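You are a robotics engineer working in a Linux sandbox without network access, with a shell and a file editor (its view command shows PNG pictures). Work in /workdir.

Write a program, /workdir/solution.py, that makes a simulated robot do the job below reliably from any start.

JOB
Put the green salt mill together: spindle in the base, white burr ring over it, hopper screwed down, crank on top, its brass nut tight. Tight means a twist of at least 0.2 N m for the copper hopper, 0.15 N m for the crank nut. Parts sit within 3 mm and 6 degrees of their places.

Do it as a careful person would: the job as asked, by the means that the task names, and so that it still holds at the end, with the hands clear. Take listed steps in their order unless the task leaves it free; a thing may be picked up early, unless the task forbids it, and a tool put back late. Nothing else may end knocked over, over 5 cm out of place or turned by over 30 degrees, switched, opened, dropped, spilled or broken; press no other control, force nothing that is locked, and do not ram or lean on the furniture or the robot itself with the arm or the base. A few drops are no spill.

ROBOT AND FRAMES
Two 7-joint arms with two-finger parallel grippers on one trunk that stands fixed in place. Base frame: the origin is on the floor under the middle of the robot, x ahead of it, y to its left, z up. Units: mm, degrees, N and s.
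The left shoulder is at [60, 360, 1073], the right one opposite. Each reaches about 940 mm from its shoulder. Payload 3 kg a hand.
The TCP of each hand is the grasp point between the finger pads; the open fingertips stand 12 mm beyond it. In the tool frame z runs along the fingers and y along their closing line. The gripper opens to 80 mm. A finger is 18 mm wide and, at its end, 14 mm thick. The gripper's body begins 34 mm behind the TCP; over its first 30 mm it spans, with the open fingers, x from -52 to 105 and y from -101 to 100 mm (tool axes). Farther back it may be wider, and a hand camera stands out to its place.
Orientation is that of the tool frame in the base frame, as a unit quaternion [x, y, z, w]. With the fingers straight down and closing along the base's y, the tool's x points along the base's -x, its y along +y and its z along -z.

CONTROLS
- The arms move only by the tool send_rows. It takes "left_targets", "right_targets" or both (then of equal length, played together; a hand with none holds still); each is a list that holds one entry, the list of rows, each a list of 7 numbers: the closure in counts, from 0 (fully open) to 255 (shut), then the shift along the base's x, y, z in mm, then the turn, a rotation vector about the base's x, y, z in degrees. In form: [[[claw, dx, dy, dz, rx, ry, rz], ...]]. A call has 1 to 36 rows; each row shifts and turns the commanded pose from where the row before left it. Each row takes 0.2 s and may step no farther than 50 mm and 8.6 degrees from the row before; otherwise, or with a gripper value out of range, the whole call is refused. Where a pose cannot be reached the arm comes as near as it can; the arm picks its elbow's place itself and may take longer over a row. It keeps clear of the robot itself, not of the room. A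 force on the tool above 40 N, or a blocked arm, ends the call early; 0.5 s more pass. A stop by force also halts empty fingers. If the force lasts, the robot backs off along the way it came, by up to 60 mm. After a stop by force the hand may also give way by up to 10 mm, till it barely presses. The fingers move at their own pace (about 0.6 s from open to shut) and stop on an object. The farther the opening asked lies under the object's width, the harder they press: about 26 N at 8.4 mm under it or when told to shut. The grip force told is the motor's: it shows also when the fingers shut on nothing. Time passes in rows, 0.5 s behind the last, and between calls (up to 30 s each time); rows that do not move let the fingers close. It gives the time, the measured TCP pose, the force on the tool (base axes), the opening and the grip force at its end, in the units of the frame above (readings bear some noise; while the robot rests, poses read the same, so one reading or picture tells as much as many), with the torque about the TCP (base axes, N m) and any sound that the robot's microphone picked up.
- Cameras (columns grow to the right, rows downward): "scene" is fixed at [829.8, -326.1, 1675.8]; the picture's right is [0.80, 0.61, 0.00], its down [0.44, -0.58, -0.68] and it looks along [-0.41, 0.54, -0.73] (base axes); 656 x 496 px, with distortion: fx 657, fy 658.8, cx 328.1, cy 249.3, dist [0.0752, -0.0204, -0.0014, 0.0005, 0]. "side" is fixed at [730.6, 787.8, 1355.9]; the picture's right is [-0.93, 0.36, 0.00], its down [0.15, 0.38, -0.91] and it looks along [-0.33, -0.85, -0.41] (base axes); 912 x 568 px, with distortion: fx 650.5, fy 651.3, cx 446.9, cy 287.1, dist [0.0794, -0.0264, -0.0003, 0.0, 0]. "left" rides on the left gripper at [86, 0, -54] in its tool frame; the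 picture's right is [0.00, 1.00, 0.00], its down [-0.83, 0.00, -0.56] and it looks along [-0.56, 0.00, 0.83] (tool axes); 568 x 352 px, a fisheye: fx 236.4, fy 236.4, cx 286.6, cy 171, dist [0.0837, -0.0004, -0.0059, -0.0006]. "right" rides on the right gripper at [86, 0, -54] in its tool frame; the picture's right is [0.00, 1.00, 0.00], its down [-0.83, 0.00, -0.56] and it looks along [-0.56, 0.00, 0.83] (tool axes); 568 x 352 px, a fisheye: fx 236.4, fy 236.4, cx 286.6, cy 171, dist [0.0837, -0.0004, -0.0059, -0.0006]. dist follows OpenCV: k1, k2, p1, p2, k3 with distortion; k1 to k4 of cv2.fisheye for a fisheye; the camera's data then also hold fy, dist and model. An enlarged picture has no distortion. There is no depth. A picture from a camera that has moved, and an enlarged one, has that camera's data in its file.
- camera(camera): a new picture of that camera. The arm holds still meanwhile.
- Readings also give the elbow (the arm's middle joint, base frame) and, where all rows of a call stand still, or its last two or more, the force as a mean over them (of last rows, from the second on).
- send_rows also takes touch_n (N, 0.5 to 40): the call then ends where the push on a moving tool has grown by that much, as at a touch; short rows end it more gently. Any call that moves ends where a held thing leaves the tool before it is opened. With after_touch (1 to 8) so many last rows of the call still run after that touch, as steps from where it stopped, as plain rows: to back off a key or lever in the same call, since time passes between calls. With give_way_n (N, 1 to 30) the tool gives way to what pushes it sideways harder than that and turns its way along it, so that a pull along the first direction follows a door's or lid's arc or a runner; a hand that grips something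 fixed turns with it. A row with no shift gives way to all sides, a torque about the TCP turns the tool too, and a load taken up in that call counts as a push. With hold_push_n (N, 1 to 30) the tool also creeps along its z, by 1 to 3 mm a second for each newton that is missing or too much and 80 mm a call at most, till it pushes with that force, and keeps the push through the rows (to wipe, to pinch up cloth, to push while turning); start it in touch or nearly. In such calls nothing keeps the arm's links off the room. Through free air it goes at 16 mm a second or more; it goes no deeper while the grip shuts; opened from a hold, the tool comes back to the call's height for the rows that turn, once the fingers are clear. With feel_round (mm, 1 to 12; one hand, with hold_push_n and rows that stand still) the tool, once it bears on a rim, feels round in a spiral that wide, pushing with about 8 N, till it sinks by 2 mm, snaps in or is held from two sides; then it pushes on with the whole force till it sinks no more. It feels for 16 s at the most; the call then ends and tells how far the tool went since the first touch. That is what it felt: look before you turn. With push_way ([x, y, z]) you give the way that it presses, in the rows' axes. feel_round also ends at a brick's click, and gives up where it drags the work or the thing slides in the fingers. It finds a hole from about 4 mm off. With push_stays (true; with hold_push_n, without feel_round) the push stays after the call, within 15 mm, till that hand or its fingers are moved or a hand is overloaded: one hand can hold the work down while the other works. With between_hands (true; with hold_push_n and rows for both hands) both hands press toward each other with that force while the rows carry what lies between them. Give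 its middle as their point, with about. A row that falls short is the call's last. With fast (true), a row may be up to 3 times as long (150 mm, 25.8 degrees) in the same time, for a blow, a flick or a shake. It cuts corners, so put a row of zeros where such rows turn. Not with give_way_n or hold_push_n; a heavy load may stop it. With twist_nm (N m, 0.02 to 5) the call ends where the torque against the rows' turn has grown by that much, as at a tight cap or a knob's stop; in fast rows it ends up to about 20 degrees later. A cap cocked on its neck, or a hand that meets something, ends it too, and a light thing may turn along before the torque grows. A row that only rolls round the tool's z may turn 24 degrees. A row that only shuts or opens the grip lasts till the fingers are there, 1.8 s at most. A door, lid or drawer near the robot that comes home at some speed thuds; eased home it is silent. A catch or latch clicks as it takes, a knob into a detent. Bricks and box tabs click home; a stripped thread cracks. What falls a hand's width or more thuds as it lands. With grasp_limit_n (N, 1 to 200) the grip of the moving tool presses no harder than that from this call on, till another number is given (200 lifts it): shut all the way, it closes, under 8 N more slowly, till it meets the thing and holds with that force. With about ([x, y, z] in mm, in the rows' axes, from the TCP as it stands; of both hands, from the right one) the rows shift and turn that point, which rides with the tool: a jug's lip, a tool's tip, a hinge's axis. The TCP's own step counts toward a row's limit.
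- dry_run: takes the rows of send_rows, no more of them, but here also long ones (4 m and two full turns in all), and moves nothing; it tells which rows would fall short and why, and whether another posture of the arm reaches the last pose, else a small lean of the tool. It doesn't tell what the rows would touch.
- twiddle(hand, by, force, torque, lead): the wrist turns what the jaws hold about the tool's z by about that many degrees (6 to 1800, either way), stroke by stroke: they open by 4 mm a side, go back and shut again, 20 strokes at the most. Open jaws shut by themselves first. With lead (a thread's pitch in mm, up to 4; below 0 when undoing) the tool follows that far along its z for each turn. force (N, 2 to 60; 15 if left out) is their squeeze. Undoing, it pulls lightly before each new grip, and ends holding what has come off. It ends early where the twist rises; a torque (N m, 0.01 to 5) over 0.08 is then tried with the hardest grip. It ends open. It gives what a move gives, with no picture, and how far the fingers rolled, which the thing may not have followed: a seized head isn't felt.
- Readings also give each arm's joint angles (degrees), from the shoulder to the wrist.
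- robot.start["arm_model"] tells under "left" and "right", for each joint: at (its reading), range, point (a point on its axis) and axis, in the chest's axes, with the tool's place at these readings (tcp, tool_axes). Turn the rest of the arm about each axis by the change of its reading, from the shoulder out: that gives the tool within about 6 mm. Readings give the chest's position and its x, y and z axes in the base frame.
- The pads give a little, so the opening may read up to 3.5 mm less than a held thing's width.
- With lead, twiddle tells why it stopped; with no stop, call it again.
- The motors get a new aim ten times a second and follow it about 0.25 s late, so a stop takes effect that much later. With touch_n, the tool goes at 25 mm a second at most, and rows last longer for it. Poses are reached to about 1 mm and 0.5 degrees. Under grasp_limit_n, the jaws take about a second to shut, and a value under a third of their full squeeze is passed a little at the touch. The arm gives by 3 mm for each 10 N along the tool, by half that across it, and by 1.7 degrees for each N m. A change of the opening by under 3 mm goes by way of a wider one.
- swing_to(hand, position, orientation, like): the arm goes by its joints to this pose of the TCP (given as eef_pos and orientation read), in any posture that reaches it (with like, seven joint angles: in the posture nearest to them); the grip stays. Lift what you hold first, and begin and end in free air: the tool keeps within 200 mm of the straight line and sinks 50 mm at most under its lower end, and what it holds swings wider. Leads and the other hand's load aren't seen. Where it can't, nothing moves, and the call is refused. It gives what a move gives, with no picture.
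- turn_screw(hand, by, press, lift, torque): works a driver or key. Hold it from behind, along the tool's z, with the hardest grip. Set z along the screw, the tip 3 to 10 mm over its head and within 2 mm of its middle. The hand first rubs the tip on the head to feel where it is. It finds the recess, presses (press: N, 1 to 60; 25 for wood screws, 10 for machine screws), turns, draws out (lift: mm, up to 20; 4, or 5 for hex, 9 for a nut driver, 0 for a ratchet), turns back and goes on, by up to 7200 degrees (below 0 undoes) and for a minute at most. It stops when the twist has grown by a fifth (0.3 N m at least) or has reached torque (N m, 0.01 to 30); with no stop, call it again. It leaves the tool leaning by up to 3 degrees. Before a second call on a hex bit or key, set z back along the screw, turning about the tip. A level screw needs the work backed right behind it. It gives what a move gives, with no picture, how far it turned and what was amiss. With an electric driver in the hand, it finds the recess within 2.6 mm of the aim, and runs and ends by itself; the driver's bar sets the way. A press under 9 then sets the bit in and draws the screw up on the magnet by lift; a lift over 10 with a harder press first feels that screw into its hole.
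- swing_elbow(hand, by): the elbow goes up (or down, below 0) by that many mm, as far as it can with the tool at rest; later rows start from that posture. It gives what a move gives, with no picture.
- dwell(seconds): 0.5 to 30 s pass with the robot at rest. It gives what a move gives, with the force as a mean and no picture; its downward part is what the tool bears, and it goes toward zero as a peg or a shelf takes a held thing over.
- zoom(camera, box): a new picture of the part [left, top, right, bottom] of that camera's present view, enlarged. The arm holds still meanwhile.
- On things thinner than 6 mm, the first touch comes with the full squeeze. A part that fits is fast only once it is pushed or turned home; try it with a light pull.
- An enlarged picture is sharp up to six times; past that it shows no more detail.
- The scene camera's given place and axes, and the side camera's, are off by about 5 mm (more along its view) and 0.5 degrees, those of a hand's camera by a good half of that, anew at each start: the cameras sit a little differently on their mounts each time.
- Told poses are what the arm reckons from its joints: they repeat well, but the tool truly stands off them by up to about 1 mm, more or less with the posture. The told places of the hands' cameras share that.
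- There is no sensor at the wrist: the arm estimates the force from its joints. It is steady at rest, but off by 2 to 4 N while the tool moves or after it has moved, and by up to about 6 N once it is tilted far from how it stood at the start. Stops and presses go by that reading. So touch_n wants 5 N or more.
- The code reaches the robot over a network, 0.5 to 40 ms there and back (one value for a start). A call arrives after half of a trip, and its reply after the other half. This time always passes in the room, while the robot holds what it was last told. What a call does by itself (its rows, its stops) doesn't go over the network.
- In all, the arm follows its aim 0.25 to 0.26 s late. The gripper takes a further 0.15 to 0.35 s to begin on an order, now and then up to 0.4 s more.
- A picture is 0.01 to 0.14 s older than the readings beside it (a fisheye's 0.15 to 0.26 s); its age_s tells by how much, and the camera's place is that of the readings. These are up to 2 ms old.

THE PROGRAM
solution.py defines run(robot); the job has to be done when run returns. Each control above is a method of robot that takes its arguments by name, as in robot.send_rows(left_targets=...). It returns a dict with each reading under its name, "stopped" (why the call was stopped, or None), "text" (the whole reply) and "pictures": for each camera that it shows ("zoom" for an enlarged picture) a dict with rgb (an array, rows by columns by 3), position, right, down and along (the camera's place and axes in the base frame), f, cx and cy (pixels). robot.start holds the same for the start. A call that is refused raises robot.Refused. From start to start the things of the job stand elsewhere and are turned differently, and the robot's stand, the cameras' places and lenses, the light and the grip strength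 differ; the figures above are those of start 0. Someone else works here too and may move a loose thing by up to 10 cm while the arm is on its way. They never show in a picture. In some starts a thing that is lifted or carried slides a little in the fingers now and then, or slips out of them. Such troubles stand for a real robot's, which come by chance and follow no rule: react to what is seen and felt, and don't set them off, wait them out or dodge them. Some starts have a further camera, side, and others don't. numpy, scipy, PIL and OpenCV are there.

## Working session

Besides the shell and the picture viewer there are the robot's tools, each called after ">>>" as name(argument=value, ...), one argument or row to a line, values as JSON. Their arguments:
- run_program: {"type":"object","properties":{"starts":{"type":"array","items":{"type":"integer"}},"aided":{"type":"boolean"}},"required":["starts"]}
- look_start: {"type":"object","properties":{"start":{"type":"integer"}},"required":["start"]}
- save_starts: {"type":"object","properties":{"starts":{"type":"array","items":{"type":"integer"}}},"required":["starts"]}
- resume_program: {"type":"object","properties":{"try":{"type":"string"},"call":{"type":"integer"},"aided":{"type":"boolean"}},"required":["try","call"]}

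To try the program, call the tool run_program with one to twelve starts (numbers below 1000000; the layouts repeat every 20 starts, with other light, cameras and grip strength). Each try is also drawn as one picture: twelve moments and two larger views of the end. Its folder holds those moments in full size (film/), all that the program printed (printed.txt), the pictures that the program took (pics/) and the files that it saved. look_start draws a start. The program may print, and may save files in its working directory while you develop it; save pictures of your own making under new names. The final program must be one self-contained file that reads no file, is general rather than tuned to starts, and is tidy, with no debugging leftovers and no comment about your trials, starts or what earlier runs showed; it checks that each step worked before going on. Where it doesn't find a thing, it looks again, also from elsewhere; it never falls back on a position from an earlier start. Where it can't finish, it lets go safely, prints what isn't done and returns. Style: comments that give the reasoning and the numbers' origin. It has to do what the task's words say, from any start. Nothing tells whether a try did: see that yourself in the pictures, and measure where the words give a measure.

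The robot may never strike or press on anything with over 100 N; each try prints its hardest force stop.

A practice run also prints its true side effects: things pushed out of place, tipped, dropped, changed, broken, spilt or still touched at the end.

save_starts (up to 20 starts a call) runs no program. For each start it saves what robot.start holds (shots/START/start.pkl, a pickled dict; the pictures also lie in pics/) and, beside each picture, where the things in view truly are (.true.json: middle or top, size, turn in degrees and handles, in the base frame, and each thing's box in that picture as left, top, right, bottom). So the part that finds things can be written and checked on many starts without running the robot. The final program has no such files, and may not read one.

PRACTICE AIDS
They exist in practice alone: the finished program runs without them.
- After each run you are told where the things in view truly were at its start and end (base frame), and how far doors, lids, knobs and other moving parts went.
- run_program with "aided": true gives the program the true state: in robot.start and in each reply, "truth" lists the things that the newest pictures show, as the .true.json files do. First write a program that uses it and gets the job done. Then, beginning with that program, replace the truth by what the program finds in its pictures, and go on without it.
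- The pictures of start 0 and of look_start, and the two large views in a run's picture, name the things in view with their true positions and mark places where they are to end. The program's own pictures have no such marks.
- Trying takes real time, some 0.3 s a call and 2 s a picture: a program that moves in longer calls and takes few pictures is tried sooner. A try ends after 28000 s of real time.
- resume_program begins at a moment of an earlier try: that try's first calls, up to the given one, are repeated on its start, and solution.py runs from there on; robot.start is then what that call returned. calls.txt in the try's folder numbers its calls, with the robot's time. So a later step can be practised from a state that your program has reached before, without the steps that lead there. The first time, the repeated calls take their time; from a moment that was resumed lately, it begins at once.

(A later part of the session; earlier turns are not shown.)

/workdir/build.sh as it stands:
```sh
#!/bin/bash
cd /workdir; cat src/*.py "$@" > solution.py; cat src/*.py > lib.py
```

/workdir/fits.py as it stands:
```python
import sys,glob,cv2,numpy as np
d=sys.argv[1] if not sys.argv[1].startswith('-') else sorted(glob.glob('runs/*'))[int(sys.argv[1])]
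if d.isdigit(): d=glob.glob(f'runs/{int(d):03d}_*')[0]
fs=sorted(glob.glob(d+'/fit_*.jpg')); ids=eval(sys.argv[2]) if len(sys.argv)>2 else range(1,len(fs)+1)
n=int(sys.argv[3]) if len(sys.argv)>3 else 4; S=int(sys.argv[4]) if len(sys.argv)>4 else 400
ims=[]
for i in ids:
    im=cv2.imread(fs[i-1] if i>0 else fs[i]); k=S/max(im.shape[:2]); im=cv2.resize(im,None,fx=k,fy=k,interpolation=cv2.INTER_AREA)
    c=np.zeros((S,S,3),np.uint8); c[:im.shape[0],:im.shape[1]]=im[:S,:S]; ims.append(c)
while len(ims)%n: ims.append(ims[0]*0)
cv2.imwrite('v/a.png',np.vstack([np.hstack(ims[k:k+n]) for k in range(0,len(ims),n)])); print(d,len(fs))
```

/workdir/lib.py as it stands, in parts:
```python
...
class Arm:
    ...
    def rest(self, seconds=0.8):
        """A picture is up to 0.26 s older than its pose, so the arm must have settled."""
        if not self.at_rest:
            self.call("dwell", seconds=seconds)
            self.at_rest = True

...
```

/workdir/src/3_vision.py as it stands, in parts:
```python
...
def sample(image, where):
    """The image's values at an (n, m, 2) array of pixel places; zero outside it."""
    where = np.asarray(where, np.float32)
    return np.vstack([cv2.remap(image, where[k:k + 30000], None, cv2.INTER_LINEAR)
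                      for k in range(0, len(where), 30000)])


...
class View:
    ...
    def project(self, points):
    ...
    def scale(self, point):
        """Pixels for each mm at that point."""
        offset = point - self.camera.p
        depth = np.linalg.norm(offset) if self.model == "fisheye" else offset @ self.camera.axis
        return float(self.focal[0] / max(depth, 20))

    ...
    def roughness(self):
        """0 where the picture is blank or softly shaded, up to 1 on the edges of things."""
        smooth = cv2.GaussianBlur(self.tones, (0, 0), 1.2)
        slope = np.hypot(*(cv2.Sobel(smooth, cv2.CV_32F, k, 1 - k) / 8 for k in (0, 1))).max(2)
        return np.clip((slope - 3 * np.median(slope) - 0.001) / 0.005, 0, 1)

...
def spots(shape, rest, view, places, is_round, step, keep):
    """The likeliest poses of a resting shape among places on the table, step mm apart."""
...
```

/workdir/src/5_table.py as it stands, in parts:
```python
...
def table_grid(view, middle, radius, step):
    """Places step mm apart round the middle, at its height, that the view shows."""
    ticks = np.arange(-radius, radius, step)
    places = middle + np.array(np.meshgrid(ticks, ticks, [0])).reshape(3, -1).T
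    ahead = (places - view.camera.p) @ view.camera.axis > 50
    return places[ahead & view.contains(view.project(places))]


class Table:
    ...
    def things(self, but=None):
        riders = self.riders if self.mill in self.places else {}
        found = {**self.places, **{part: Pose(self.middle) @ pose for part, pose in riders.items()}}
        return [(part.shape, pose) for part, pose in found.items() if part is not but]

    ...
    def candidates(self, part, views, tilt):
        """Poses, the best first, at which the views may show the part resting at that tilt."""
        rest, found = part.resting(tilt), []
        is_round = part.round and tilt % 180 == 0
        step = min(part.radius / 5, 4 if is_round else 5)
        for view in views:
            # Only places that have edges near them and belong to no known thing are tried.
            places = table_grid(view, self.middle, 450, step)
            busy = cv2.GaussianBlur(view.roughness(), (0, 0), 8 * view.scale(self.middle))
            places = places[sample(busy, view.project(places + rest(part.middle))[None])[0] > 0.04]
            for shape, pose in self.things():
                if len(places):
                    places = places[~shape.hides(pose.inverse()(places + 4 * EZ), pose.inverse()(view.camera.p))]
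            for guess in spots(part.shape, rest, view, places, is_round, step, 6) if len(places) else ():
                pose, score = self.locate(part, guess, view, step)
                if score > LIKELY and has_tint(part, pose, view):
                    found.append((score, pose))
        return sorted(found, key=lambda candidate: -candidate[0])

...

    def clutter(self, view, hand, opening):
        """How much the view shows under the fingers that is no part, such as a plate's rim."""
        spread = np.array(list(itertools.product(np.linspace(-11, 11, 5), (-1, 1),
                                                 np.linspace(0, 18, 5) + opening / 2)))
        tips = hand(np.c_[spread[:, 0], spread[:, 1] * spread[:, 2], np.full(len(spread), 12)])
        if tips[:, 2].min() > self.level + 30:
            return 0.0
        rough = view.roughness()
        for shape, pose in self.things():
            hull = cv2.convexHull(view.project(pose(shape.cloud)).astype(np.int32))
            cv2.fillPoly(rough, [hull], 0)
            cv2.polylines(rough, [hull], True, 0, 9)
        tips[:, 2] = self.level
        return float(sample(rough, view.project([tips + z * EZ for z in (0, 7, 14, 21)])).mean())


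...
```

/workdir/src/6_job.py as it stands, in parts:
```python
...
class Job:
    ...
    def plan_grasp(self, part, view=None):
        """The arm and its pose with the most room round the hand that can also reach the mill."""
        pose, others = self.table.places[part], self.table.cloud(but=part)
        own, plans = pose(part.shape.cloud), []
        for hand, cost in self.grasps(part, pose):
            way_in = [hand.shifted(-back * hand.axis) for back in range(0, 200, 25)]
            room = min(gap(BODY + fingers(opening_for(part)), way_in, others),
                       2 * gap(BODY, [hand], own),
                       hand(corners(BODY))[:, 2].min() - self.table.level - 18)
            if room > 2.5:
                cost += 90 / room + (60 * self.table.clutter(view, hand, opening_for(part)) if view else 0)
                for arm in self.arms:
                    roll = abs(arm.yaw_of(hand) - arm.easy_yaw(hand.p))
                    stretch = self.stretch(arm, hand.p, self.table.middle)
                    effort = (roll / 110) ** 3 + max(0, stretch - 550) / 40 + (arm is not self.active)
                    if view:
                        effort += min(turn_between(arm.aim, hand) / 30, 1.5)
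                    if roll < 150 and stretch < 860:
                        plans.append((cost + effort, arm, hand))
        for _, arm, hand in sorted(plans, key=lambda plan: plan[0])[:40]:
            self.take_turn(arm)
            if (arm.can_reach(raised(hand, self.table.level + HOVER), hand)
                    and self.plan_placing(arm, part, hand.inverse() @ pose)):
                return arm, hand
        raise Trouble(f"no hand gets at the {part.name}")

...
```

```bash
        """The ring is let go as low as the spindle's tip lets the hand come, and slides home."""
        if part is ring:
            tip = self.table.middle + EZ * spindle.seat + SPINDLE.cloud
            hand = hand.shifted(EZ * 120)
            while gap(BODY, [hand.shifted(-EZ)], tip) > 4 and (hand @ held).p[2] > self.table.level + 75:
                hand = hand.shifted(-EZ)
        return hand

    def lookout_for(self, part, held, pose):
        """The hand's pose with the part clear above the mill and the camera able to see both."""
        top = max((Pose(self.table.middle) @ place)(rider.shape.cloud)[:, 2].max()
                  for rider, place in {self.table.mill: Pose(), **self.table.riders}.items())
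        hand = raised(pose, top + 22) @ held.inverse()
        return hand.shifted(-30 * hand.axis * (1, 1, 0))

    def see_held(self, arm):
        """A part may have slid or turned between the pads."""
        part = arm.part
        view = arm.look((arm.pose @ arm.held)(part.middle), part.radius + 10)
        guess, axes, pads = view.tool @ arm.held, view.tool.R, view.tool(EZ * PAD_MIDDLE)
        view.blockers = view.hand
        freedoms = [Freedom(axes[:, 1], 20, pads)] + shifts(8, 0, 10, axes=axes)
        pose, _ = fit(part.shape, guess, [view], freedoms, 1.0)
        freedoms = [Freedom(axes[:, 1], 3, pads), Freedom(pose.R @ np.cross(EZ, pose.R.T @ axes[:, 1]), 1.5, pads)]
        if not part.round:
            freedoms.append(Freedom(pose.axis, 5, pose.p))
        pose, score = fit(part.shape, pose, [view], freedoms + shifts(1.5, 1, 1.5, axes=axes), 0.7)
        if score < SURE:
            raise Trouble(f"the {part.name} cannot be made out in the hand")
        arm.held = view.tool.inverse() @ pose

    def see_mill(self, arm):
        """Measure the mill from close by; returns whether it is there."""
        table, mill = self.table, self.table.mill
        view = self.look(arm, table.middle + EZ * mill.height * 0.7, 75)
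        pose, score = table.locate(mill, table.places[mill], view, 6, rise=3)
        if score < SURE:
            del table.places[mill]
            self.look_round(arm, table.middle)
            return False
        table.note(mill, pose)
        return True

    def see_spindle_end(self, arm):
        guess = Pose(self.table.middle + EZ * spindle.seat)
        view = self.look(arm, guess(EZ * 106), 16)
        freedoms = [Freedom(EZ, 30, guess.p)] + shifts(2, 2, 0.5)
        pose, score = self.table.fit(spindle, guess, view, freedoms, 0.25, SPINDLE_END)
        if score < SURE:
            raise Trouble("the spindle's end cannot be made out")
        return pose

    def line_up(self, arm):
        """Bring the held part over the mill; returns the pose in which it will land."""
        part, pose = arm.part, None
        for _ in range(6):
            if self.table.mill not in self.table.places:
                self.survey(self.table.mill)
                self.take_turn(arm)
                pose = None
            pose = pose or self.plan_placing(arm, part, arm.held)
            if not pose:
                raise Trouble(f"the {arm.name} hand cannot bring the {part.name} to the mill")
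            self.travel(arm, self.lookout_for(part, arm.held, pose))
            self.see_held(arm)
            if not self.see_mill(arm):
                pose = None
                continue
            place, yaw = self.table.middle, bearing(pose.R[:, 0])
            if part in (crank, nut):
                end = self.see_spindle_end(arm)
                place = end.p - EZ * spindle.seat
                if part is crank:
                    yaw += wrap(bearing(end.R[:, 0]) - yaw, 60)
            pose = Pose(place + EZ * part.lands, turn(EZ * yaw))
            # A large correction would bring errors of the arm's own with it.
            better = self.lookout_for(part, arm.held, pose)
            if np.linalg.norm(better.p - arm.pose.p) < 7 and turn_between(better, arm.pose) < 8:
                return pose
        raise Trouble(f"the {part.name} cannot be lined up with the mill")

    def insert(self, arm):
        part = arm.part
        pose = self.line_up(arm)
        goal = self.lowest(part, arm.held, pose @ arm.held.inverse())
        entry = goal.shifted(EZ * (6 if part is ring else part.entry - part.lands))
        arm.creep(raised(entry, arm.aim.p[2]))
        arm.creep(entry)
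        arm.settle_at(entry)
        arm.feel_to(goal.shifted(-EZ * (0 if part is ring else 4)), force=6, step=1.5)
        arm.rest()
        high = arm.pose.p[2] - goal.p[2]
        if not arm.grips(part) or high > 2.2:
            raise Trouble(f"the {part.name} caught {high:.0f} mm above its place")
        arm.open_to(opening_for(part))
        arm.part = None
        self.table.riders[part] = Pose(-self.table.middle) @ pose

    # ----- checking and tightening -----

    def see_rider(self, arm, part):
        """The pose, in the mill's frame, of a part that has been put on the mill."""
        table = self.table
        guess = Pose(table.middle) @ table.riders[part]
        view = self.look(arm, guess(EZ * part.height * 0.6), part.radius + (35 if part is crank else 8))
        leans = [Freedom(way, 8 if part is crank else 4, guess(EZ * 8)) for way in (EX, EY)]
        if part is crank:
            guess, _ = table.fit(part, guess, view, [Freedom(EZ, 180, guess.p), Freedom(guess.R[:, 1], 6, guess.p)], 2)
            leans.append(Freedom(EZ, 4, guess.p))
        guess, _ = table.fit(part, guess, view, shifts(2, 2, 12), 1)
        pose, score = table.fit(part, guess, view, leans + shifts(1, 1, 1), 1)
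        if score < SURE:
            del table.riders[part]
            raise Trouble(f"the {part.name} is not on the mill")
        table.riders[part] = Pose(-table.middle) @ pose
        return table.riders[part]

    def over_mill(self):
        """Bring an empty hand above the mill, which it measures; returns that arm."""
        for _ in range(4):
            self.survey(self.table.mill)
            arm = self.active
            if self.stretch(arm, self.table.middle) > 780:
                arm = min(self.arms, key=lambda arm: self.stretch(arm, self.table.middle))
            self.take_turn(arm)
            easy = arm.easy_yaw(self.table.middle)
            yaw = np.clip(arm.yaw_of(arm.aim), easy - 130, easy + 130)
            self.travel(arm, Pose(self.table.middle + EZ * HOVER, facing(yaw)))
            if self.see_mill(arm):
                return arm
        raise Trouble("the mill is never where it was seen")

    def check_seat(self, part):
        """The job allows 3 mm and 6 degrees; the crank hangs that much until the nut is tight."""
        pose = self.see_rider(self.over_mill(), part)
        off, lean = np.linalg.norm(pose.p - EZ * part.seat), angle_between(pose.axis, EZ)
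        if off > 2.5 or lean > (9 if part is crank else 5):
            raise Trouble(f"the {part.name} sits {off:.1f} mm and {lean:.0f} degrees off")

    def screw_down(self, arm, part, grip, pitch, torque):
        """Turn the part until it stops on its seat; the TCP stays grip mm above its foot."""
        arm.open_to(opening_for(part))
        left = self.table.riders[part].p[2] - part.seat
        for _ in range(6):
            place = self.table.middle + self.table.riders[part](EZ * 10) * (1, 1, 0)
            hand = Pose(place + EZ * (part.seat + left + grip), facing(arm.yaw_of(arm.aim)))
            arm.creep(hand)
            arm.settle_at(hand)
            reply = arm.call("twiddle", hand=arm.name, by=1080, force=15, torque=torque, lead=pitch)
            arm.aim, arm.closure = arm.pose, closure_for(arm.width)
            before, left = left, self.see_rider(arm, part).p[2] - part.seat
            if "torque asked for" in reply["text"] and left < 1.2:
                return
            if before - left < 0.7 and left > 1.2:
                break
        raise Trouble(f"the {part.name} stays {left:.1f} mm above its seat")

    def roll_tight(self, arm, part, degrees):
        """Turn on clockwise with the hardest grip, yielding after every 20 degrees or less."""
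        yaw = arm.easy_yaw(arm.aim.p) + degrees / 2 if degrees > 30 else arm.yaw_of(arm.aim)
        arm.go(Pose(arm.aim.p, facing(yaw)))
        arm.shut()
        if not arm.grips(part):
            raise Trouble(f"the fingers did not get hold of the {part.name}")
        for turned in np.linspace(0, degrees, 2 + degrees // 21)[1:]:
            arm.move(Pose(arm.aim.p, facing(yaw - turned)), turn_step=min(7, degrees / 4))
            yield
        arm.open_to(opening_for(part))

    def tighten_hopper(self):
        """The heavy base slips on the table only at 0.35 N m, which sets the torque."""
        arm = self.over_mill()
        self.see_rider(arm, hopper)
        # Gripping its top 15 mm keeps the palm off the spindle's tip.
        self.screw_down(arm, hopper, 70, 2.0, 0.3)
        list(self.roll_tight(arm, hopper, 12))

    def block_crank(self, arm):
        """Hold level fingers in the knob's way, or spindle and crank would turn with the nut."""
        middle = self.table.middle
        for off, opening in itertools.product((50, 40, 60, 30, 70), (0, 54)):
            # Straight from the shoulder the wrist would come too near it.
            way = bearing(arm.shoulder - middle) - arm.side * off
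            stop = Pose(middle + 82 * heading(way) + EZ * 161, facing(way + 180, 90))
            way_in = [stop.shifted(out * heading(way)) for out in (0, 12, 24, 36, 48)]
            above = stop.shifted(80 * heading(way) + EZ * 75)
            if gap(fingers(opening), way_in, self.table.cloud()) > 5 and arm.can_reach(above, way_in[-1], stop):
                arm.open_to(opening)
                arm.go(above, way_in[-1], step=25)
                arm.creep(stop)
                arm.open_to(min(opening, 28))
                return heading(way - 90)
        raise Trouble(f"the {arm.name} hand cannot reach the crank's knob")

    def tighten_nut(self):
        arm = self.over_mill()
        self.see_rider(arm, crank)
        self.see_rider(arm, nut)
        helper, self.active = self.other(arm), None
        push = self.block_crank(helper)
        self.screw_down(arm, nut, 14, 1.0, 0.25)
        # The nut tightens over a further third of a turn, until the pads slip at about 0.27 N m.
        # The knob's push on the other hand tells the twist.
        pushes = []
        for _ in self.roll_tight(arm, nut, 240):
            pushes.append(helper.force @ push)
        arm.rest(2)
        twist = (np.sort(pushes)[-3:].mean() - helper.force @ push) * KNOB_X / 1000
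        print(f"twist {twist:.2f}", np.round(np.array(pushes) - helper.force @ push, 1))
        self.park(helper)
        self.active = arm

    # ----- the whole -----

    def recover(self):
        """After trouble: find out what the hands still hold, and take them up out of the way."""
        for arm in self.arms:
            arm.aim = arm.pose
            if arm.part and not arm.grips(arm.part):
                arm.part = None
            if not arm.part and arm.closure == SHUT and arm.width > 3:
                arm.open_to(arm.width + 14)
        for arm in sorted(self.arms, key=lambda arm: arm.aim.axis[2], reverse=True):
            self.rise(arm)

    def mount(self, part):
        for _ in range(ATTEMPTS):
            try:
                if part not in self.table.riders:
                    holder = [arm for arm in self.arms if arm.part]
                    self.insert(holder[0] if holder else self.pick(part))
                if part is hopper:
                    self.tighten_hopper()
                if part is nut:
                    self.tighten_nut()
                self.check_seat(part)
                if part in (ring, hopper):
                    del self.table.riders[part]
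                    self.table.mill = self.table.mill.with_part(part)
                    self.table.places = {self.table.mill if old.name == "mill" else old: pose
                                         for old, pose in self.table.places.items()}
                self.done.append(part)
                return
            except (Trouble, self.robot.Refused) as trouble:
                print(f"{part.name}: {trouble}")
                self.recover()
        raise Trouble(f"the {part.name} could not be mounted")


def run(robot):
    job = Job(robot)
    try:
        job.find_base()
        for part in PARTS:
            job.mount(part)
        print("The mill is together.")
    except (Trouble, robot.Refused) as trouble:
        print(f"Gave up: {trouble}. Not done:", ", ".join(p.name for p in PARTS if p not in job.done))
    for arm in job.arms:
        job.park(arm)
EOF
python3 - <<'EOF'
p='/workdir/src/1_geometry.py'; s=open(p).read()
s=s.replace('''        return self.R[:, 2]

''','''        return self.R[:, 2]


def raised(pose, height):
    """The pose at that height, if it is lower."""
    return pose.shifted(EZ * max(0, height - pose.p[2]))


def turn_between(a, b):
    return float(np.linalg.norm(turn_of(a.R @ b.R.T)))

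''')
open(p,'w').write(s)
p='/workdir/src/4_arm.py'; s=open(p).read()
s=s.replace('''class Arm:''','''def closure_for(width):
    return int(round(SHUT * (1 - min(width, 80) / 80)))


def opening_for(part):
    return part.width + 16


class Arm:''')
s=s.replace("self.closure = int(round(SHUT * (1 - min(width, 80) / 80)))","self.closure = closure_for(width)")
s=s.replace("np.linalg.norm(turn_of(self.pose.R @ start.R.T)) > 3","turn_between(self.pose, start) > 3")
open(p,'w').write(s)
p='/workdir/src/6_job.py'; s=open(p).read()
s=s.replace('''                    del self.table.riders[part]
                    self.table.mill = self.table.mill.with_part(part)
                    self.table.places = {self.table.mill if old.name == "mill" else old: pose
                                         for old, pose in self.table.places.items()}
''','''                    self.table.fix(part)
''')
open(p,'w').write(s)
p='/workdir/src/5_table.py'; s=open(p).read()
s=s.replace('''    def things(self''','''    def fix(self, part):
        """From now on the part counts as a piece of the mill's own shape."""
        del self.riders[part], self.places[self.mill]
        self.mill = Part("mill", self.mill.shape.topped(part.shape, part.seat), None)
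        self.note(self.mill, Pose(self.middle))

    def things(self''')
open(p,'w').write(s)
EOF
cat >> devtail.py <<'EOF'
EOF
cat > dev2.py <<'EOF'


# ======================= dev hooks =======================
import pickle, time
LOG=[]; TRUTH={}
def dev_draw(view,items,tag=''):
    im=(255*(view.rgb/255)**.7).astype(np.uint8)
    for (shape,pose),col in zip(items,[(255,0,0),(0,255,255),(255,0,255),(255,255,0)]*3):
        P,_=view.edges_of(shape,pose)
        for u in view.project(pose(P)): cv2.circle(im,tuple(np.round(u*16).astype(int).tolist()),12,col,-1,cv2.LINE_AA,4)
    cv2.putText(im,tag,(4,im.shape[0]-8),0,.55,(255,0,0),1)
    LOG.append(tag); cv2.imwrite(f'fit_{len(LOG):03d}.jpg',im[...,::-1])
def nm(shape):
    return next((k for k,v in globals().items() if v is shape),'MILL' if shape.bodies else 'pads')
def ps(p): return f"{np.round(p.p,1).tolist()} ax{np.round(np.degrees(np.arcsin(np.clip(p.axis[:2],-1,1))),1).tolist()}{' up' if p.axis[2]>.5 else ' down' if p.axis[2]<-.5 else ' side'} yaw{bearing(p.R[:,0]):.1f}"
_LF=open('log.txt','w')
def log(*a): _LF.write(' '.join(map(str,a))+'\n'); _LF.flush()
_print=print
def print(*a): _print(*a); log('!!',*a)
import sys
_fit=fit
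def fit(shape,guess,views,*a,**k):
    p,s=_fit(shape,guess,views,*a,**k); names=[sys._getframe(i).f_code.co_name for i in (1,2,3)]
    if 'candidates' in names or 'spot_base' in names: return p,s
    who=next(n for n in names if n not in('fit','locate'))
    log(f'    fit#{len(LOG)+1} {who} {nm(shape)} {ps(p)} s={s:.2f} moved {np.round(p.p-guess.p,1).tolist()}')
    dev_draw(views[-1],[(shape,p)],f'{len(LOG)+1} {who} {nm(shape)} {s:.2f}'); return p,s
_cand=Table.candidates
def candidates(self,part,views,tilt):
    t=time.process_time(); r=_cand(self,part,views,tilt); log(f'    cand {part.name} tilt {tilt}:',[(round(s,2),np.round(p.p[:2]).tolist()) for s,p in r[:4]],f'{time.process_time()-t:.1f}s'); return r
Table.candidates=candidates
_call=Arm.call
def call(self,control,**a):
    r=_call(self,control,**a)
    o={k:v for k,v in a.items() if not k.endswith('targets')}
    extra=[l for l in r['text'].split('\n') if not l.startswith(('left','right','chest','time_s'))]
    if r.get('stopped') or extra or (o and control!='dwell'):
        log(f"    [{r.get('time_s')}] {self.name} {control} {o} -> {self.pose.p.tolist()} yaw {self.yaw_of(self.pose):.0f} tilt {angle_between(self.pose.axis,-EZ):.0f} w={self.width} gf={self.readings[self.name+'_grip_force']} F={self.force.tolist()} Tz={self.torque[2]} | {' / '.join(extra)[:260]}")
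    return r
Arm.call=call
_zoom=Arm.zoom
def zoom(self,middle,half):
    rb=self.robot; z=rb.zoom
    class P:
        def __getattr__(s,n): return getattr(rb,n)
        def zoom(s,**k):
            r=z(**k); ch=[]
            for t in r.get('truth',[]):
                v=(t['centre'],t.get('tilt')); n=t['name'].split()[-1]
                if n in TRUTH and (np.abs(np.subtract(TRUTH[n][0],v[0])).max()>=1 or TRUTH[n][1]!=v[1]): ch.append((n,v[0],t.get('yaw'),v[1]))
                TRUTH[n]=v
            if ch: log('    truth',ch)
            return r
    self.robot=P()
    try: return _zoom(self,middle,half)
    finally: self.robot=rb
Arm.zoom=zoom
def _trace(name):
    f=getattr(Job,name)
    def g(self,*a,**k):
        log(f"[{self.arms[0].readings['time_s']} cpu {time.process_time():.0f}] {name}",*[x.name for x in a if hasattr(x,'name')]); r=f(self,*a,**k)
        if name=='plan_grasp': log('    ->',r[0].name,np.round(r[1].p,1).tolist(),f'yaw {r[0].yaw_of(r[1]):.0f} tilt {-np.degrees(np.arcsin(r[1].R[2,0])):.0f}')
        if name=='see_held': log('    held',ps(a[0].held))
        return r
    setattr(Job,name,g)
for _n in 'mount pick plan_grasp insert see_held check_seat screw_down block_crank recover go_to_lookout put_down'.split():
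    if hasattr(Job,_n): _trace(_n)
EOF
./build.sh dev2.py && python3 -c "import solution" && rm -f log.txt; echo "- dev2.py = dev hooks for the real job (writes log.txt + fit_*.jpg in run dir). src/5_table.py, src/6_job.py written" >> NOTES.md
```

```text
(no output)
```

>>> run_program(
  starts=[0],
  aided=true,
)

```text
start 0: the program crashed; ended at 17 s after 16 calls; force stops 0; side effects: none; picture: runs/027_start0/film.png
truly, at the start (base frame, mm): salt mill base middle [527.0, 154.0, 953.0], turned -92.0 degrees; burr spindle middle [494.0, 262.0, 976.0], turned -29.0 degrees; burr ring middle [514.0, 5.0, 929.0], turned 69.0 degrees; mill crank middle [436.0, 176.0, 937.0], turned -89.0 degrees; copper hopper middle [589.0, 11.0, 955.0], turned 10.0 degrees; crank nut middle [603.0, 340.0, 926.0], turned -10.0 degrees; spindle block middle [597.0, 275.0, 928.0], turned -90.0 degrees
truly, at the end (base frame, mm): salt mill base middle [527.0, 154.0, 953.0], turned -92.0 degrees; burr spindle middle [494.0, 262.0, 976.0], turned -29.0 degrees; burr ring middle [514.0, 5.0, 929.0], turned 69.0 degrees; mill crank middle [436.0, 176.0, 937.0], turned -89.0 degrees; copper hopper middle [589.0, 11.0, 955.0], turned 10.0 degrees; crank nut middle [603.0, 340.0, 926.0], turned -10.0 degrees; spindle block middle [597.0, 275.0, 928.0], turned -90.0 degrees
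ne 88, in _run_code
  File "solution.py", line 1429, in run
    job.mount(part)
    ~~~~~~~~~^^^^^^
  File "solution.py", line 1495, in g
    log(f"[{self.arms[0].readings['time_s']} cpu {time.process_time():.0f}] {name}",*[x.name for x in a if hasattr(x,'name')]); r=f(self,*a,**k)
                                                                                                                                  ~^^^^^^^^^^^^^
  File "solution.py", line 1408, in mount
    self.insert(holder[0] if holder else self.pick(part))
                                         ~~~~~~~~~^^^^^^
  File "solution.py", line 1495, in g
    log(f"[{self.arms[0].readings['time_s']} cpu {time.process_time():.0f}] {name}",*[x.name for x in a if hasattr(x,'name')]); r=f(self,*a,**k)
                                                                                                                                  ~^^^^^^^^^^^^^
  File "solution.py", line 1129, in pick
    arm, hand = self.hover_over(part)
                ~~~~~~~~~~~~~~~^^^^^^
  File "solution.py", line 1118, in hover_over
    self.survey(part)
    ~~~~~~~~~~~^^^^^^
  File "solution.py", line 1057, in survey
    self.search(arm, views)
    ~~~~~~~~~~~^^^^^^^^^^^^
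  File "solution.py", line 1043, in search
    for score, pose in self.table.candidates(part, views, part.lying if lying else 0)[:3]:
                       ~~~~~~~~~~~~~~~~~~~~~^^^^^^^^^^^^^^^^^^^^^^^^^^^^^^^^^^^^^^^^^
  File "solution.py", line 1464, in candidates
    t=time.process_time(); r=_cand(self,part,views,tilt); log(f'    cand {part.name} tilt {tilt}:',[(round(s,2),np.round(p.p[:2]).tolist()) for s,p in r[:4]],f'{time.process_time()-t:.1f}s'); return r
                             ~~~~~^^^^^^^^^^^^^^^^^^^^^^
  File "solution.py", line 878, in candidates
    places = places[sample(busy, view.project(places + rest(part.middle))[None])[0] > 0.04]
                    ~~~~~~^^^^^^^^^^^^^^^^^^^^^^^^^^^^^^^^^^^^^^^^^^^^^^^^^^^^^^
  File "solution.py", line 343, in sample
    return np.vstack([cv2.remap(image, where[k:k + 30000], None, cv2.INTER_LINEAR)
                      ~~~~~~~~~^^^^^^^^^^^^^^^^^^^^^^^^^^^^^^^^^^^^^^^^^^^^^^^^^^^
cv2.error: OpenCV(4.12.0) /io/opencv/modules/imgproc/src/imgwarp.cpp:1713: error: (-215:Assertion failed) dst.cols < SHRT_MAX && dst.rows < SHRT_MAX && src.cols < SHRT_MAX && src.rows < SHRT_MAX in function 'remap'
```

```bash
cd /workdir && python3 - <<'EOF'
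p='/workdir/src/5_table.py'; s=open(p).read()
a=s.index('            # Only places that have edges near'); b=s.index('            for guess in spots(part.shape')
s=s[:a]+'''            # Only places with unexplained edges near them are tried.
            places = table_grid(view, self.middle, 450, step)
            busy = cv2.GaussianBlur(self.unexplained(view), (0, 0), 8 * view.scale(self.middle))
            if len(places):
                places = places[sample(busy, view.project(places + rest(part.middle))[:, None])[:, 0] > 0.04]
'''+s[b:]
a=s.index('        rough = view.roughness()'); b=s.index('        tips[:, 2] = self.level')
s=s[:a]+s[b:]
s=s.replace('def clutter(self, view, hand, opening):','def clutter(self, view, rough, hand, opening):')
s=s.replace('''    def candidates(self''','''    def unexplained(self, view):
        """The view's roughness with all known things wiped out."""
        rough = view.roughness()
        for shape, pose in self.things():
            points = pose(shape.cloud)
            if ((points - view.camera.p) @ view.camera.axis).min() > 20:
                hull = cv2.convexHull(view.project(points).astype(np.int32))
                cv2.fillPoly(rough, [hull], 0)
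                cv2.polylines(rough, [hull], True, 0, 9)
        return rough

    def candidates(self''')
open(p,'w').write(s)
p='/workdir/src/6_job.py'; s=open(p).read()
s=s.replace('''        own, plans = pose(part.shape.cloud), []
''','''        own, plans = pose(part.shape.cloud), []
        rough = view and self.table.unexplained(view)
''')
s=s.replace("self.table.clutter(view, hand,","self.table.clutter(view, rough, hand,")
open(p,'w').write(s)
EOF
./build.sh dev2.py
```

```text
(no output)
```

>>> run_program(
  starts=[0],
  aided=true,
)

```text
start 0: the program ran to its end; ended at 206 s after 216 calls; force stops 0; side effects: none; picture: runs/028_start0/film.png
truly, at the start (base frame, mm): salt mill base middle [527.0, 154.0, 953.0], turned -92.0 degrees; burr spindle middle [494.0, 262.0, 976.0], turned -29.0 degrees; burr ring middle [514.0, 5.0, 929.0], turned 69.0 degrees; mill crank middle [436.0, 176.0, 937.0], turned -89.0 degrees; copper hopper middle [589.0, 11.0, 955.0], turned 10.0 degrees; crank nut middle [603.0, 340.0, 926.0], turned -10.0 degrees; spindle block middle [597.0, 275.0, 928.0], turned -90.0 degrees
truly, at the end (base frame, mm): salt mill base middle [527.0, 154.0, 953.0], turned -92.0 degrees; burr spindle middle [527.0, 154.0, 1018.0], turned -32.0 degrees; burr ring middle [528.0, 155.0, 992.0], turned 44.0 degrees; mill crank middle [436.0, 176.0, 937.0], turned -89.0 degrees; copper hopper middle [589.0, 11.0, 955.0], turned 10.0 degrees; crank nut middle [603.0, 340.0, 926.0], turned -10.0 degrees
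truly, parts that move: end drawer slides from 0 (shut) to 400 (open) mm: 0 at the start, 0 to 0 on the way, 0 at the end
burr ring: the burr ring is not on the mill
burr ring: the right arm fell short of its goal
burr ring: the right arm fell short of its goal
burr ring: the right arm fell short of its goal
burr ring: the right arm fell short of its goal
burr ring: the right arm fell short of its goal
burr ring: the right arm fell short of its goal
Gave up: the burr ring could not be mounted. Not done: burr ring, hopper, crank, nut
```

```bash
cd /workdir && cut -c1-250 runs/028_start0/log.txt
```

```text
    fit#1 calibrate pads [472.9, 232.4, 1263.6] ax[-0.0, -0.0] down yaw-180.0 s=0.91 moved [-2.1, 0.9, -0.1]
    fit#2 calibrate pads [547.4, -184.2, 1203.0] ax[0.0, 0.0] down yaw-180.0 s=0.83 moved [-2.6, 1.4, 0.8]
[8.5 cpu 5] go_to_lookout
    fit#3 find_base BASE [526.2, 153.7, 916.8] ax[0.0, 0.0] up yaw80.7 s=0.80 moved [2.5, -9.2, 3.8]
[14.9 cpu 5] mount spindle
[14.9 cpu 5] pick spindle
[14.9 cpu 5] go_to_lookout
    [16.4] left send_rows {'touch_n': 10} -> [375.4, 153.4, 1257.0] yaw 0 tilt 0 w=80.0 gf=0.1 F=[-1.4, 0.0, 0.1] Tz=0.1 | 
    cand hopper tilt 0: [(0.85, [588.0, 9.0])] 1.5s
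    cand crank tilt 0: [(0.89, [433.0, 216.0]), (0.86, [434.0, 216.0])] 7.9s
    cand burr ring tilt 0: [(0.86, [513.0, 3.0]), (0.66, [513.0, 8.0]), (0.52, [504.0, 10.0]), (0.52, [512.0, -3.0])] 1.4s
    cand spindle tilt 0: [] 1.4s
    cand nut tilt 0: [(0.7, [600.0, 339.0])] 1.1s
    fit#4 search NUT [600.7, 339.2, 916.8] ax[0.0, 0.0] up yaw31.1 s=0.86 moved [0.5, 0.6, 0.0]
    cand spindle tilt 96.1: [(0.46, [637.0, 103.0]), (0.44, [638.0, 103.0]), (0.43, [663.0, 53.0])] 7.8s
    fit#5 search SPINDLE [644.0, 105.1, 933.2] ax[23.9, 65.2] side yaw-114.0 s=0.33 moved [6.7, 2.0, 0.0]
    fit#6 search SPINDLE [645.2, 100.7, 933.2] ax[21.9, 67.2] side yaw-112.0 s=0.33 moved [7.2, -2.6, 0.0]
    fit#7 search SPINDLE [665.9, 47.3, 933.2] ax[1.9, 83.6] side yaw-91.9 s=0.36 moved [3.4, -5.4, 0.0]
[17.7 cpu 27] go_to_lookout
    cand spindle tilt 0: [(0.43, [746.0, 271.0]), (0.43, [743.0, 271.0]), (0.42, [748.0, 271.0]), (0.42, [751.0, 272.0])] 1.3s
    fit#8 search SPINDLE [750.6, 272.3, 916.8] ax[0.0, 0.0] up yaw-2.1 s=0.23 moved [4.6, 1.0, 0.0]
    fit#9 search SPINDLE [748.6, 272.2, 916.8] ax[0.0, 0.0] up yaw-2.2 s=0.22 moved [5.8, 1.1, 0.0]
    fit#10 search SPINDLE [751.9, 272.2, 916.8] ax[0.0, 0.0] up yaw-2.1 s=0.23 moved [4.3, 0.8, 0.0]
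    cand spindle tilt 96.1: [(0.5, [874.0, 266.0]), (0.45, [946.0, 422.0]), (0.44, [947.0, 339.0]), (0.44, [645.0, 138.0])] 7.1s
    fit#11 search SPINDLE [872.0, 267.8, 933.2] ax[-83.7, 1.4] side yaw-1.4 s=0.26 moved [-2.4, 1.5, 0.0]
    fit#12 search SPINDLE [945.6, 421.2, 933.2] ax[22.8, 66.3] side yaw-112.9 s=0.23 moved [-0.2, -0.3, 0.0]
    fit#13 search SPINDLE [954.4, 332.1, 933.2] ax[13.2, 75.4] side yaw-103.2 s=0.24 moved [7.1, -7.0, 0.0]
[43.2 cpu 37] go_to_lookout
    cand spindle tilt 0: [(0.7, [493.0, 262.0])] 1.5s
    fit#14 search SPINDLE [493.1, 262.5, 916.8] ax[0.0, 0.0] up yaw77.9 s=0.77 moved [0.1, 0.2, 0.0]
[57.2 cpu 39] plan_grasp spindle
    -> left [493.1, 262.5, 1006.3] yaw -60 tilt -0
    fit#15 review BASE [525.9, 153.7, 916.8] ax[0.0, 0.0] up yaw80.7 s=0.78 moved [-0.3, -0.0, 0.0]
    fit#16 review HOPPER [587.8, 10.9, 916.8] ax[0.0, 0.0] up yaw-26.0 s=0.80 moved [-0.3, 1.5, 0.0]
    fit#17 review CRANK [433.9, 216.7, 916.8] ax[0.0, 0.0] up yaw-88.5 s=0.86 moved [0.8, 1.2, 0.0]
    fit#18 review RING [512.0, 5.9, 916.8] ax[0.0, 0.0] up yaw-34.0 s=0.73 moved [-1.4, 2.5, 0.0]
    fit#19 review NUT [601.3, 340.8, 916.8] ax[0.0, 0.0] up yaw31.1 s=0.78 moved [0.6, 1.7, 0.0]
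    fit#20 review SPINDLE [493.2, 261.9, 916.8] ax[0.0, 0.0] up yaw77.9 s=0.57 moved [0.2, -0.6, 0.0]
[64.6 cpu 42] plan_grasp spindle
    -> left [493.2, 261.9, 1006.3] yaw -60 tilt -0
    [71.2] left send_rows {'touch_n': 10} -> [492.9, 262.4, 1068.1] yaw -60 tilt 0 w=80.0 gf=0.0 F=[-0.9, -0.7, 1.2] Tz=0.21 | 
    [71.9] left send_rows {'touch_n': 10} -> [493.0, 262.4, 1068.3] yaw -60 tilt 0 w=80.0 gf=0.1 F=[-1.1, -0.9, 0.9] Tz=0.22 | 
    fit#21 pick SPINDLE [493.4, 262.5, 918.5] ax[0.0, 0.0] up yaw77.9 s=0.68 moved [0.1, 0.6, 1.7]
    [81.9] left send_rows {'touch_n': 7} -> [493.5, 262.5, 1008.0] yaw -60 tilt 0 w=27.5 gf=0.0 F=[-0.4, -0.9, 1.2] Tz=0.13 | 
    [83.6] left send_rows {'grasp_limit_n': 200} -> [493.6, 262.5, 1008.0] yaw -60 tilt 0 w=11.8 gf=26.3 F=[-0.3, -1.2, 1.3] Tz=0.13 | 
[86.1 cpu 43] insert left
    [90.3] left send_rows {'touch_n': 10} -> [526.3, 153.7, 1097.6] yaw -63 tilt 0 w=11.8 gf=26.2 F=[-0.9, -1.4, -0.6] Tz=0.15 | 
[90.3 cpu 43] see_held left
    truth [('spindle', [526.0, 154.0, 1067.0], -32.0, 0)]
    fit#22 see_held SPINDLE [526.1, 153.4, 1008.5] ax[0.0, 0.3] up yaw75.1 s=0.57 moved [0.2, -0.3, -0.3]
    fit#23 see_held SPINDLE [526.0, 153.4, 1008.1] ax[0.4, -0.1] up yaw75.1 s=0.61 moved [-0.1, -0.1, -0.4]
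    held [-0.2, -0.3, 90.2] ax[-0.2, 0.2] down yaw42.2
    fit#24 see_mill BASE [526.4, 154.0, 917.4] ax[0.0, 0.0] up yaw80.7 s=0.81 moved [0.4, 0.3, 0.6]
    [93.3] left send_rows {'touch_n': 10} -> [526.4, 153.7, 1098.3] yaw -63 tilt 0 w=11.8 gf=26.1 F=[-0.7, -1.4, -0.8] Tz=0.17 | 
    [95.0] left send_rows {'touch_n': 10} -> [526.2, 154.3, 1070.9] yaw -63 tilt 0 w=11.8 gf=26.8 F=[-1.6, -1.3, 0.4] Tz=0.07 | 
    [100.4] left send_rows {'touch_n': 6} -> [526.4, 154.3, 1050.4] yaw -63 tilt 0 w=11.8 gf=26.0 F=[-0.6, -1.2, 0.7] Tz=0.04 | stopped in row 17 (left hand): the force on the tool changed by as much as was asked; the commanded pose now lies on the r
[103.0 cpu 44] check_seat spindle
    [107.5] left send_rows {'touch_n': 10} -> [526.5, 154.4, 1148.4] yaw -63 tilt 0 w=27.8 gf=0.1 F=[-1.4, -0.8, -1.2] Tz=0.09 | 
    truth [('spindle', [527.0, 154.0, 1018.0], -32.0, 0)]
    fit#25 see_mill BASE [526.1, 154.2, 917.4] ax[0.0, 0.0] up yaw80.7 s=0.82 moved [-0.2, 0.1, -0.1]
    fit#26 see_rider SPINDLE [526.8, 153.1, 958.9] ax[0.0, 0.0] up yaw75.0 s=0.70 moved [0.7, -1.1, -1.5]
    fit#27 see_rider SPINDLE [527.2, 152.3, 959.4] ax[-0.2, 0.6] up yaw75.0 s=0.77 moved [0.3, -0.8, 0.6]
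[108.9 cpu 45] mount burr ring
[108.9 cpu 45] pick burr ring
[108.9 cpu 45] plan_grasp burr ring
    -> left [511.3, 6.6, 940.2] yaw -45 tilt 15
    fit#28 review BASE [525.8, 154.5, 917.4] ax[0.0, 0.0] up yaw80.7 s=0.70 moved [-0.3, 0.3, 0.0]
    fit#29 review HOPPER [587.7, 10.7, 917.4] ax[0.0, 0.0] up yaw-26.0 s=0.84 moved [-0.1, -0.2, 0.0]
    fit#30 review RING [512.8, 4.8, 917.4] ax[0.0, 0.0] up yaw-34.0 s=0.87 moved [0.8, -1.1, 0.0]
[115.9 cpu 47] plan_grasp burr ring
    -> left [512.1, 5.5, 940.7] yaw -45 tilt 15
    [121.7] left send_rows {'touch_n': 10} -> [480.5, 37.5, 1105.9] yaw -45 tilt 15 w=80.0 gf=0.1 F=[0.4, -1.4, 0.7] Tz=0.17 | 
    [127.8] left send_rows {'touch_n': 10} -> [506.0, 11.7, 974.3] yaw -45 tilt 15 w=80.0 gf=0.1 F=[-1.4, -0.6, 0.5] Tz=0.14 | 
    fit#31 pick RING [514.1, 4.8, 917.8] ax[0.0, 0.0] up yaw-34.0 s=0.88 moved [1.4, -0.0, 0.4]
    [143.7] left send_rows {'touch_n': 7} -> [513.0, 5.4, 941.6] yaw -45 tilt 15 w=56.0 gf=0.1 F=[-1.0, -0.3, 1.5] Tz=0.01 | 
    [145.7] left send_rows {'grasp_limit_n': 200} -> [513.6, 5.9, 941.2] yaw -45 tilt 15 w=39.0 gf=26.0 F=[-0.3, -0.4, -1.1] Tz=0.02 | 
[148.0 cpu 48] insert left
    [153.7] left send_rows {'touch_n': 10} -> [523.4, 163.3, 1121.7] yaw -70 tilt 15 w=39.0 gf=26.0 F=[-0.2, -1.7, 1.1] Tz=0.28 | 
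[153.7 cpu 49] see_held left
    truth [('ring', [524.0, 163.0, 1109.0], 43.0, 0)]
    fit#32 see_held RING [522.4, 164.5, 1099.2] ax[0.4, -0.8] up yaw-59.7 s=0.50 moved [-0.8, 2.3, 0.8]
    fit#33 see_held RING [523.5, 162.7, 1098.5] ax[0.4, -0.4] up yaw-59.7 s=0.79 moved [1.1, -1.8, -0.7]
    held [5.4, 0.1, 22.6] ax[-15.5, 0.1] down yaw168.7
    fit#34 see_mill BASE [526.2, 154.0, 917.6] ax[0.0, 0.0] up yaw80.7 s=0.86 moved [0.3, -0.4, 0.3]
    [156.7] left send_rows {'touch_n': 10} -> [525.6, 155.1, 1121.0] yaw -71 tilt 15 w=39.0 gf=26.1 F=[-0.9, -0.7, -0.5] Tz=0.2 | 
    [160.0] left send_rows {'touch_n': 10} -> [525.6, 154.6, 1051.2] yaw -71 tilt 15 w=39.0 gf=25.6 F=[-0.7, -0.8, 1.1] Tz=0.21 | 
    [162.6] left send_rows {'touch_n': 6} -> [525.4, 154.9, 1045.5] yaw -71 tilt 15 w=39.0 gf=26.1 F=[-0.2, -1.6, 1.6] Tz=0.25 | 
[165.1 cpu 49] check_seat burr ring
    truth [('ring', [528.0, 155.0, 992.0], 44.0, 18)]
    fit#35 see_mill BASE [525.9, 154.2, 917.0] ax[0.0, 0.0] up yaw80.7 s=0.79 moved [-0.2, 0.1, -0.7]
    fit#36 see_rider RING [524.9, 156.7, 974.2] ax[0.0, 0.0] up yaw-60.0 s=0.33 moved [-1.0, 2.5, 1.2]
    fit#37 see_rider RING [526.6, 155.5, 974.9] ax[-4.9, 2.8] up yaw-60.3 s=0.34 moved [1.7, -1.2, 0.7]
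!! burr ring: the burr ring is not on the mill
[171.1 cpu 50] recover
[171.1 cpu 50] pick burr ring
[171.1 cpu 50] go_to_lookout
    cand burr ring tilt 0: [(0.44, [589.0, 326.0])] 1.8s
    fit#38 search RING [587.0, 328.8, 917.0] ax[0.0, 0.0] up yaw30.6 s=0.31 moved [-2.3, 2.9, 0.0]
    cand burr ring tilt 90: [(0.99, [833.0, -116.0]), (0.99, [793.0, -93.0]), (0.98, [810.0, -103.0])] 4.2s
[176.2 cpu 57] plan_grasp burr ring
    -> right [822.8, -134.1, 940.3] yaw 62 tilt 15
!! burr ring: the right arm fell short of its goal
[191.3 cpu 57] recover
[191.3 cpu 57] pick burr ring
[191.3 cpu 57] plan_grasp burr ring
    -> right [822.8, -134.1, 940.3] yaw 62 tilt 15
!! burr ring: the right arm fell short of its goal
[193.4 cpu 57] recover
[193.4 cpu 57] pick burr ring
[193.4 cpu 57] plan_grasp burr ring
    -> right [822.8, -134.1, 940.3] yaw 62 tilt 15
!! burr ring: the right arm fell short of its goal
[195.4 cpu 57] recover
[195.4 cpu 57] pick burr ring
[195.4 cpu 57] plan_grasp burr ring
    -> right [822.8, -134.1, 940.3] yaw 62 tilt 15
!! burr ring: the right arm fell short of its goal
[197.4 cpu 57] recover
[197.4 cpu 57] pick burr ring
[197.4 cpu 57] plan_grasp burr ring
    -> right [822.8, -134.1, 940.3] yaw 62 tilt 15
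!! burr ring: the right arm fell short of its goal
[199.4 cpu 58] recover
[199.4 cpu 58] pick burr ring
[199.4 cpu 58] plan_grasp burr ring
    -> right [822.8, -134.1, 940.3] yaw 62 tilt 15
!! burr ring: the right arm fell short of its goal
[201.4 cpu 58] recover
!! Gave up: the burr ring could not be mounted. Not done: burr ring, hopper, crank, nut
```

```bash
cd /workdir && python3 fits.py 28 "[14,21,23,27,31,33,35,37]" 4 450
```

```text
runs/028_start0 38
```

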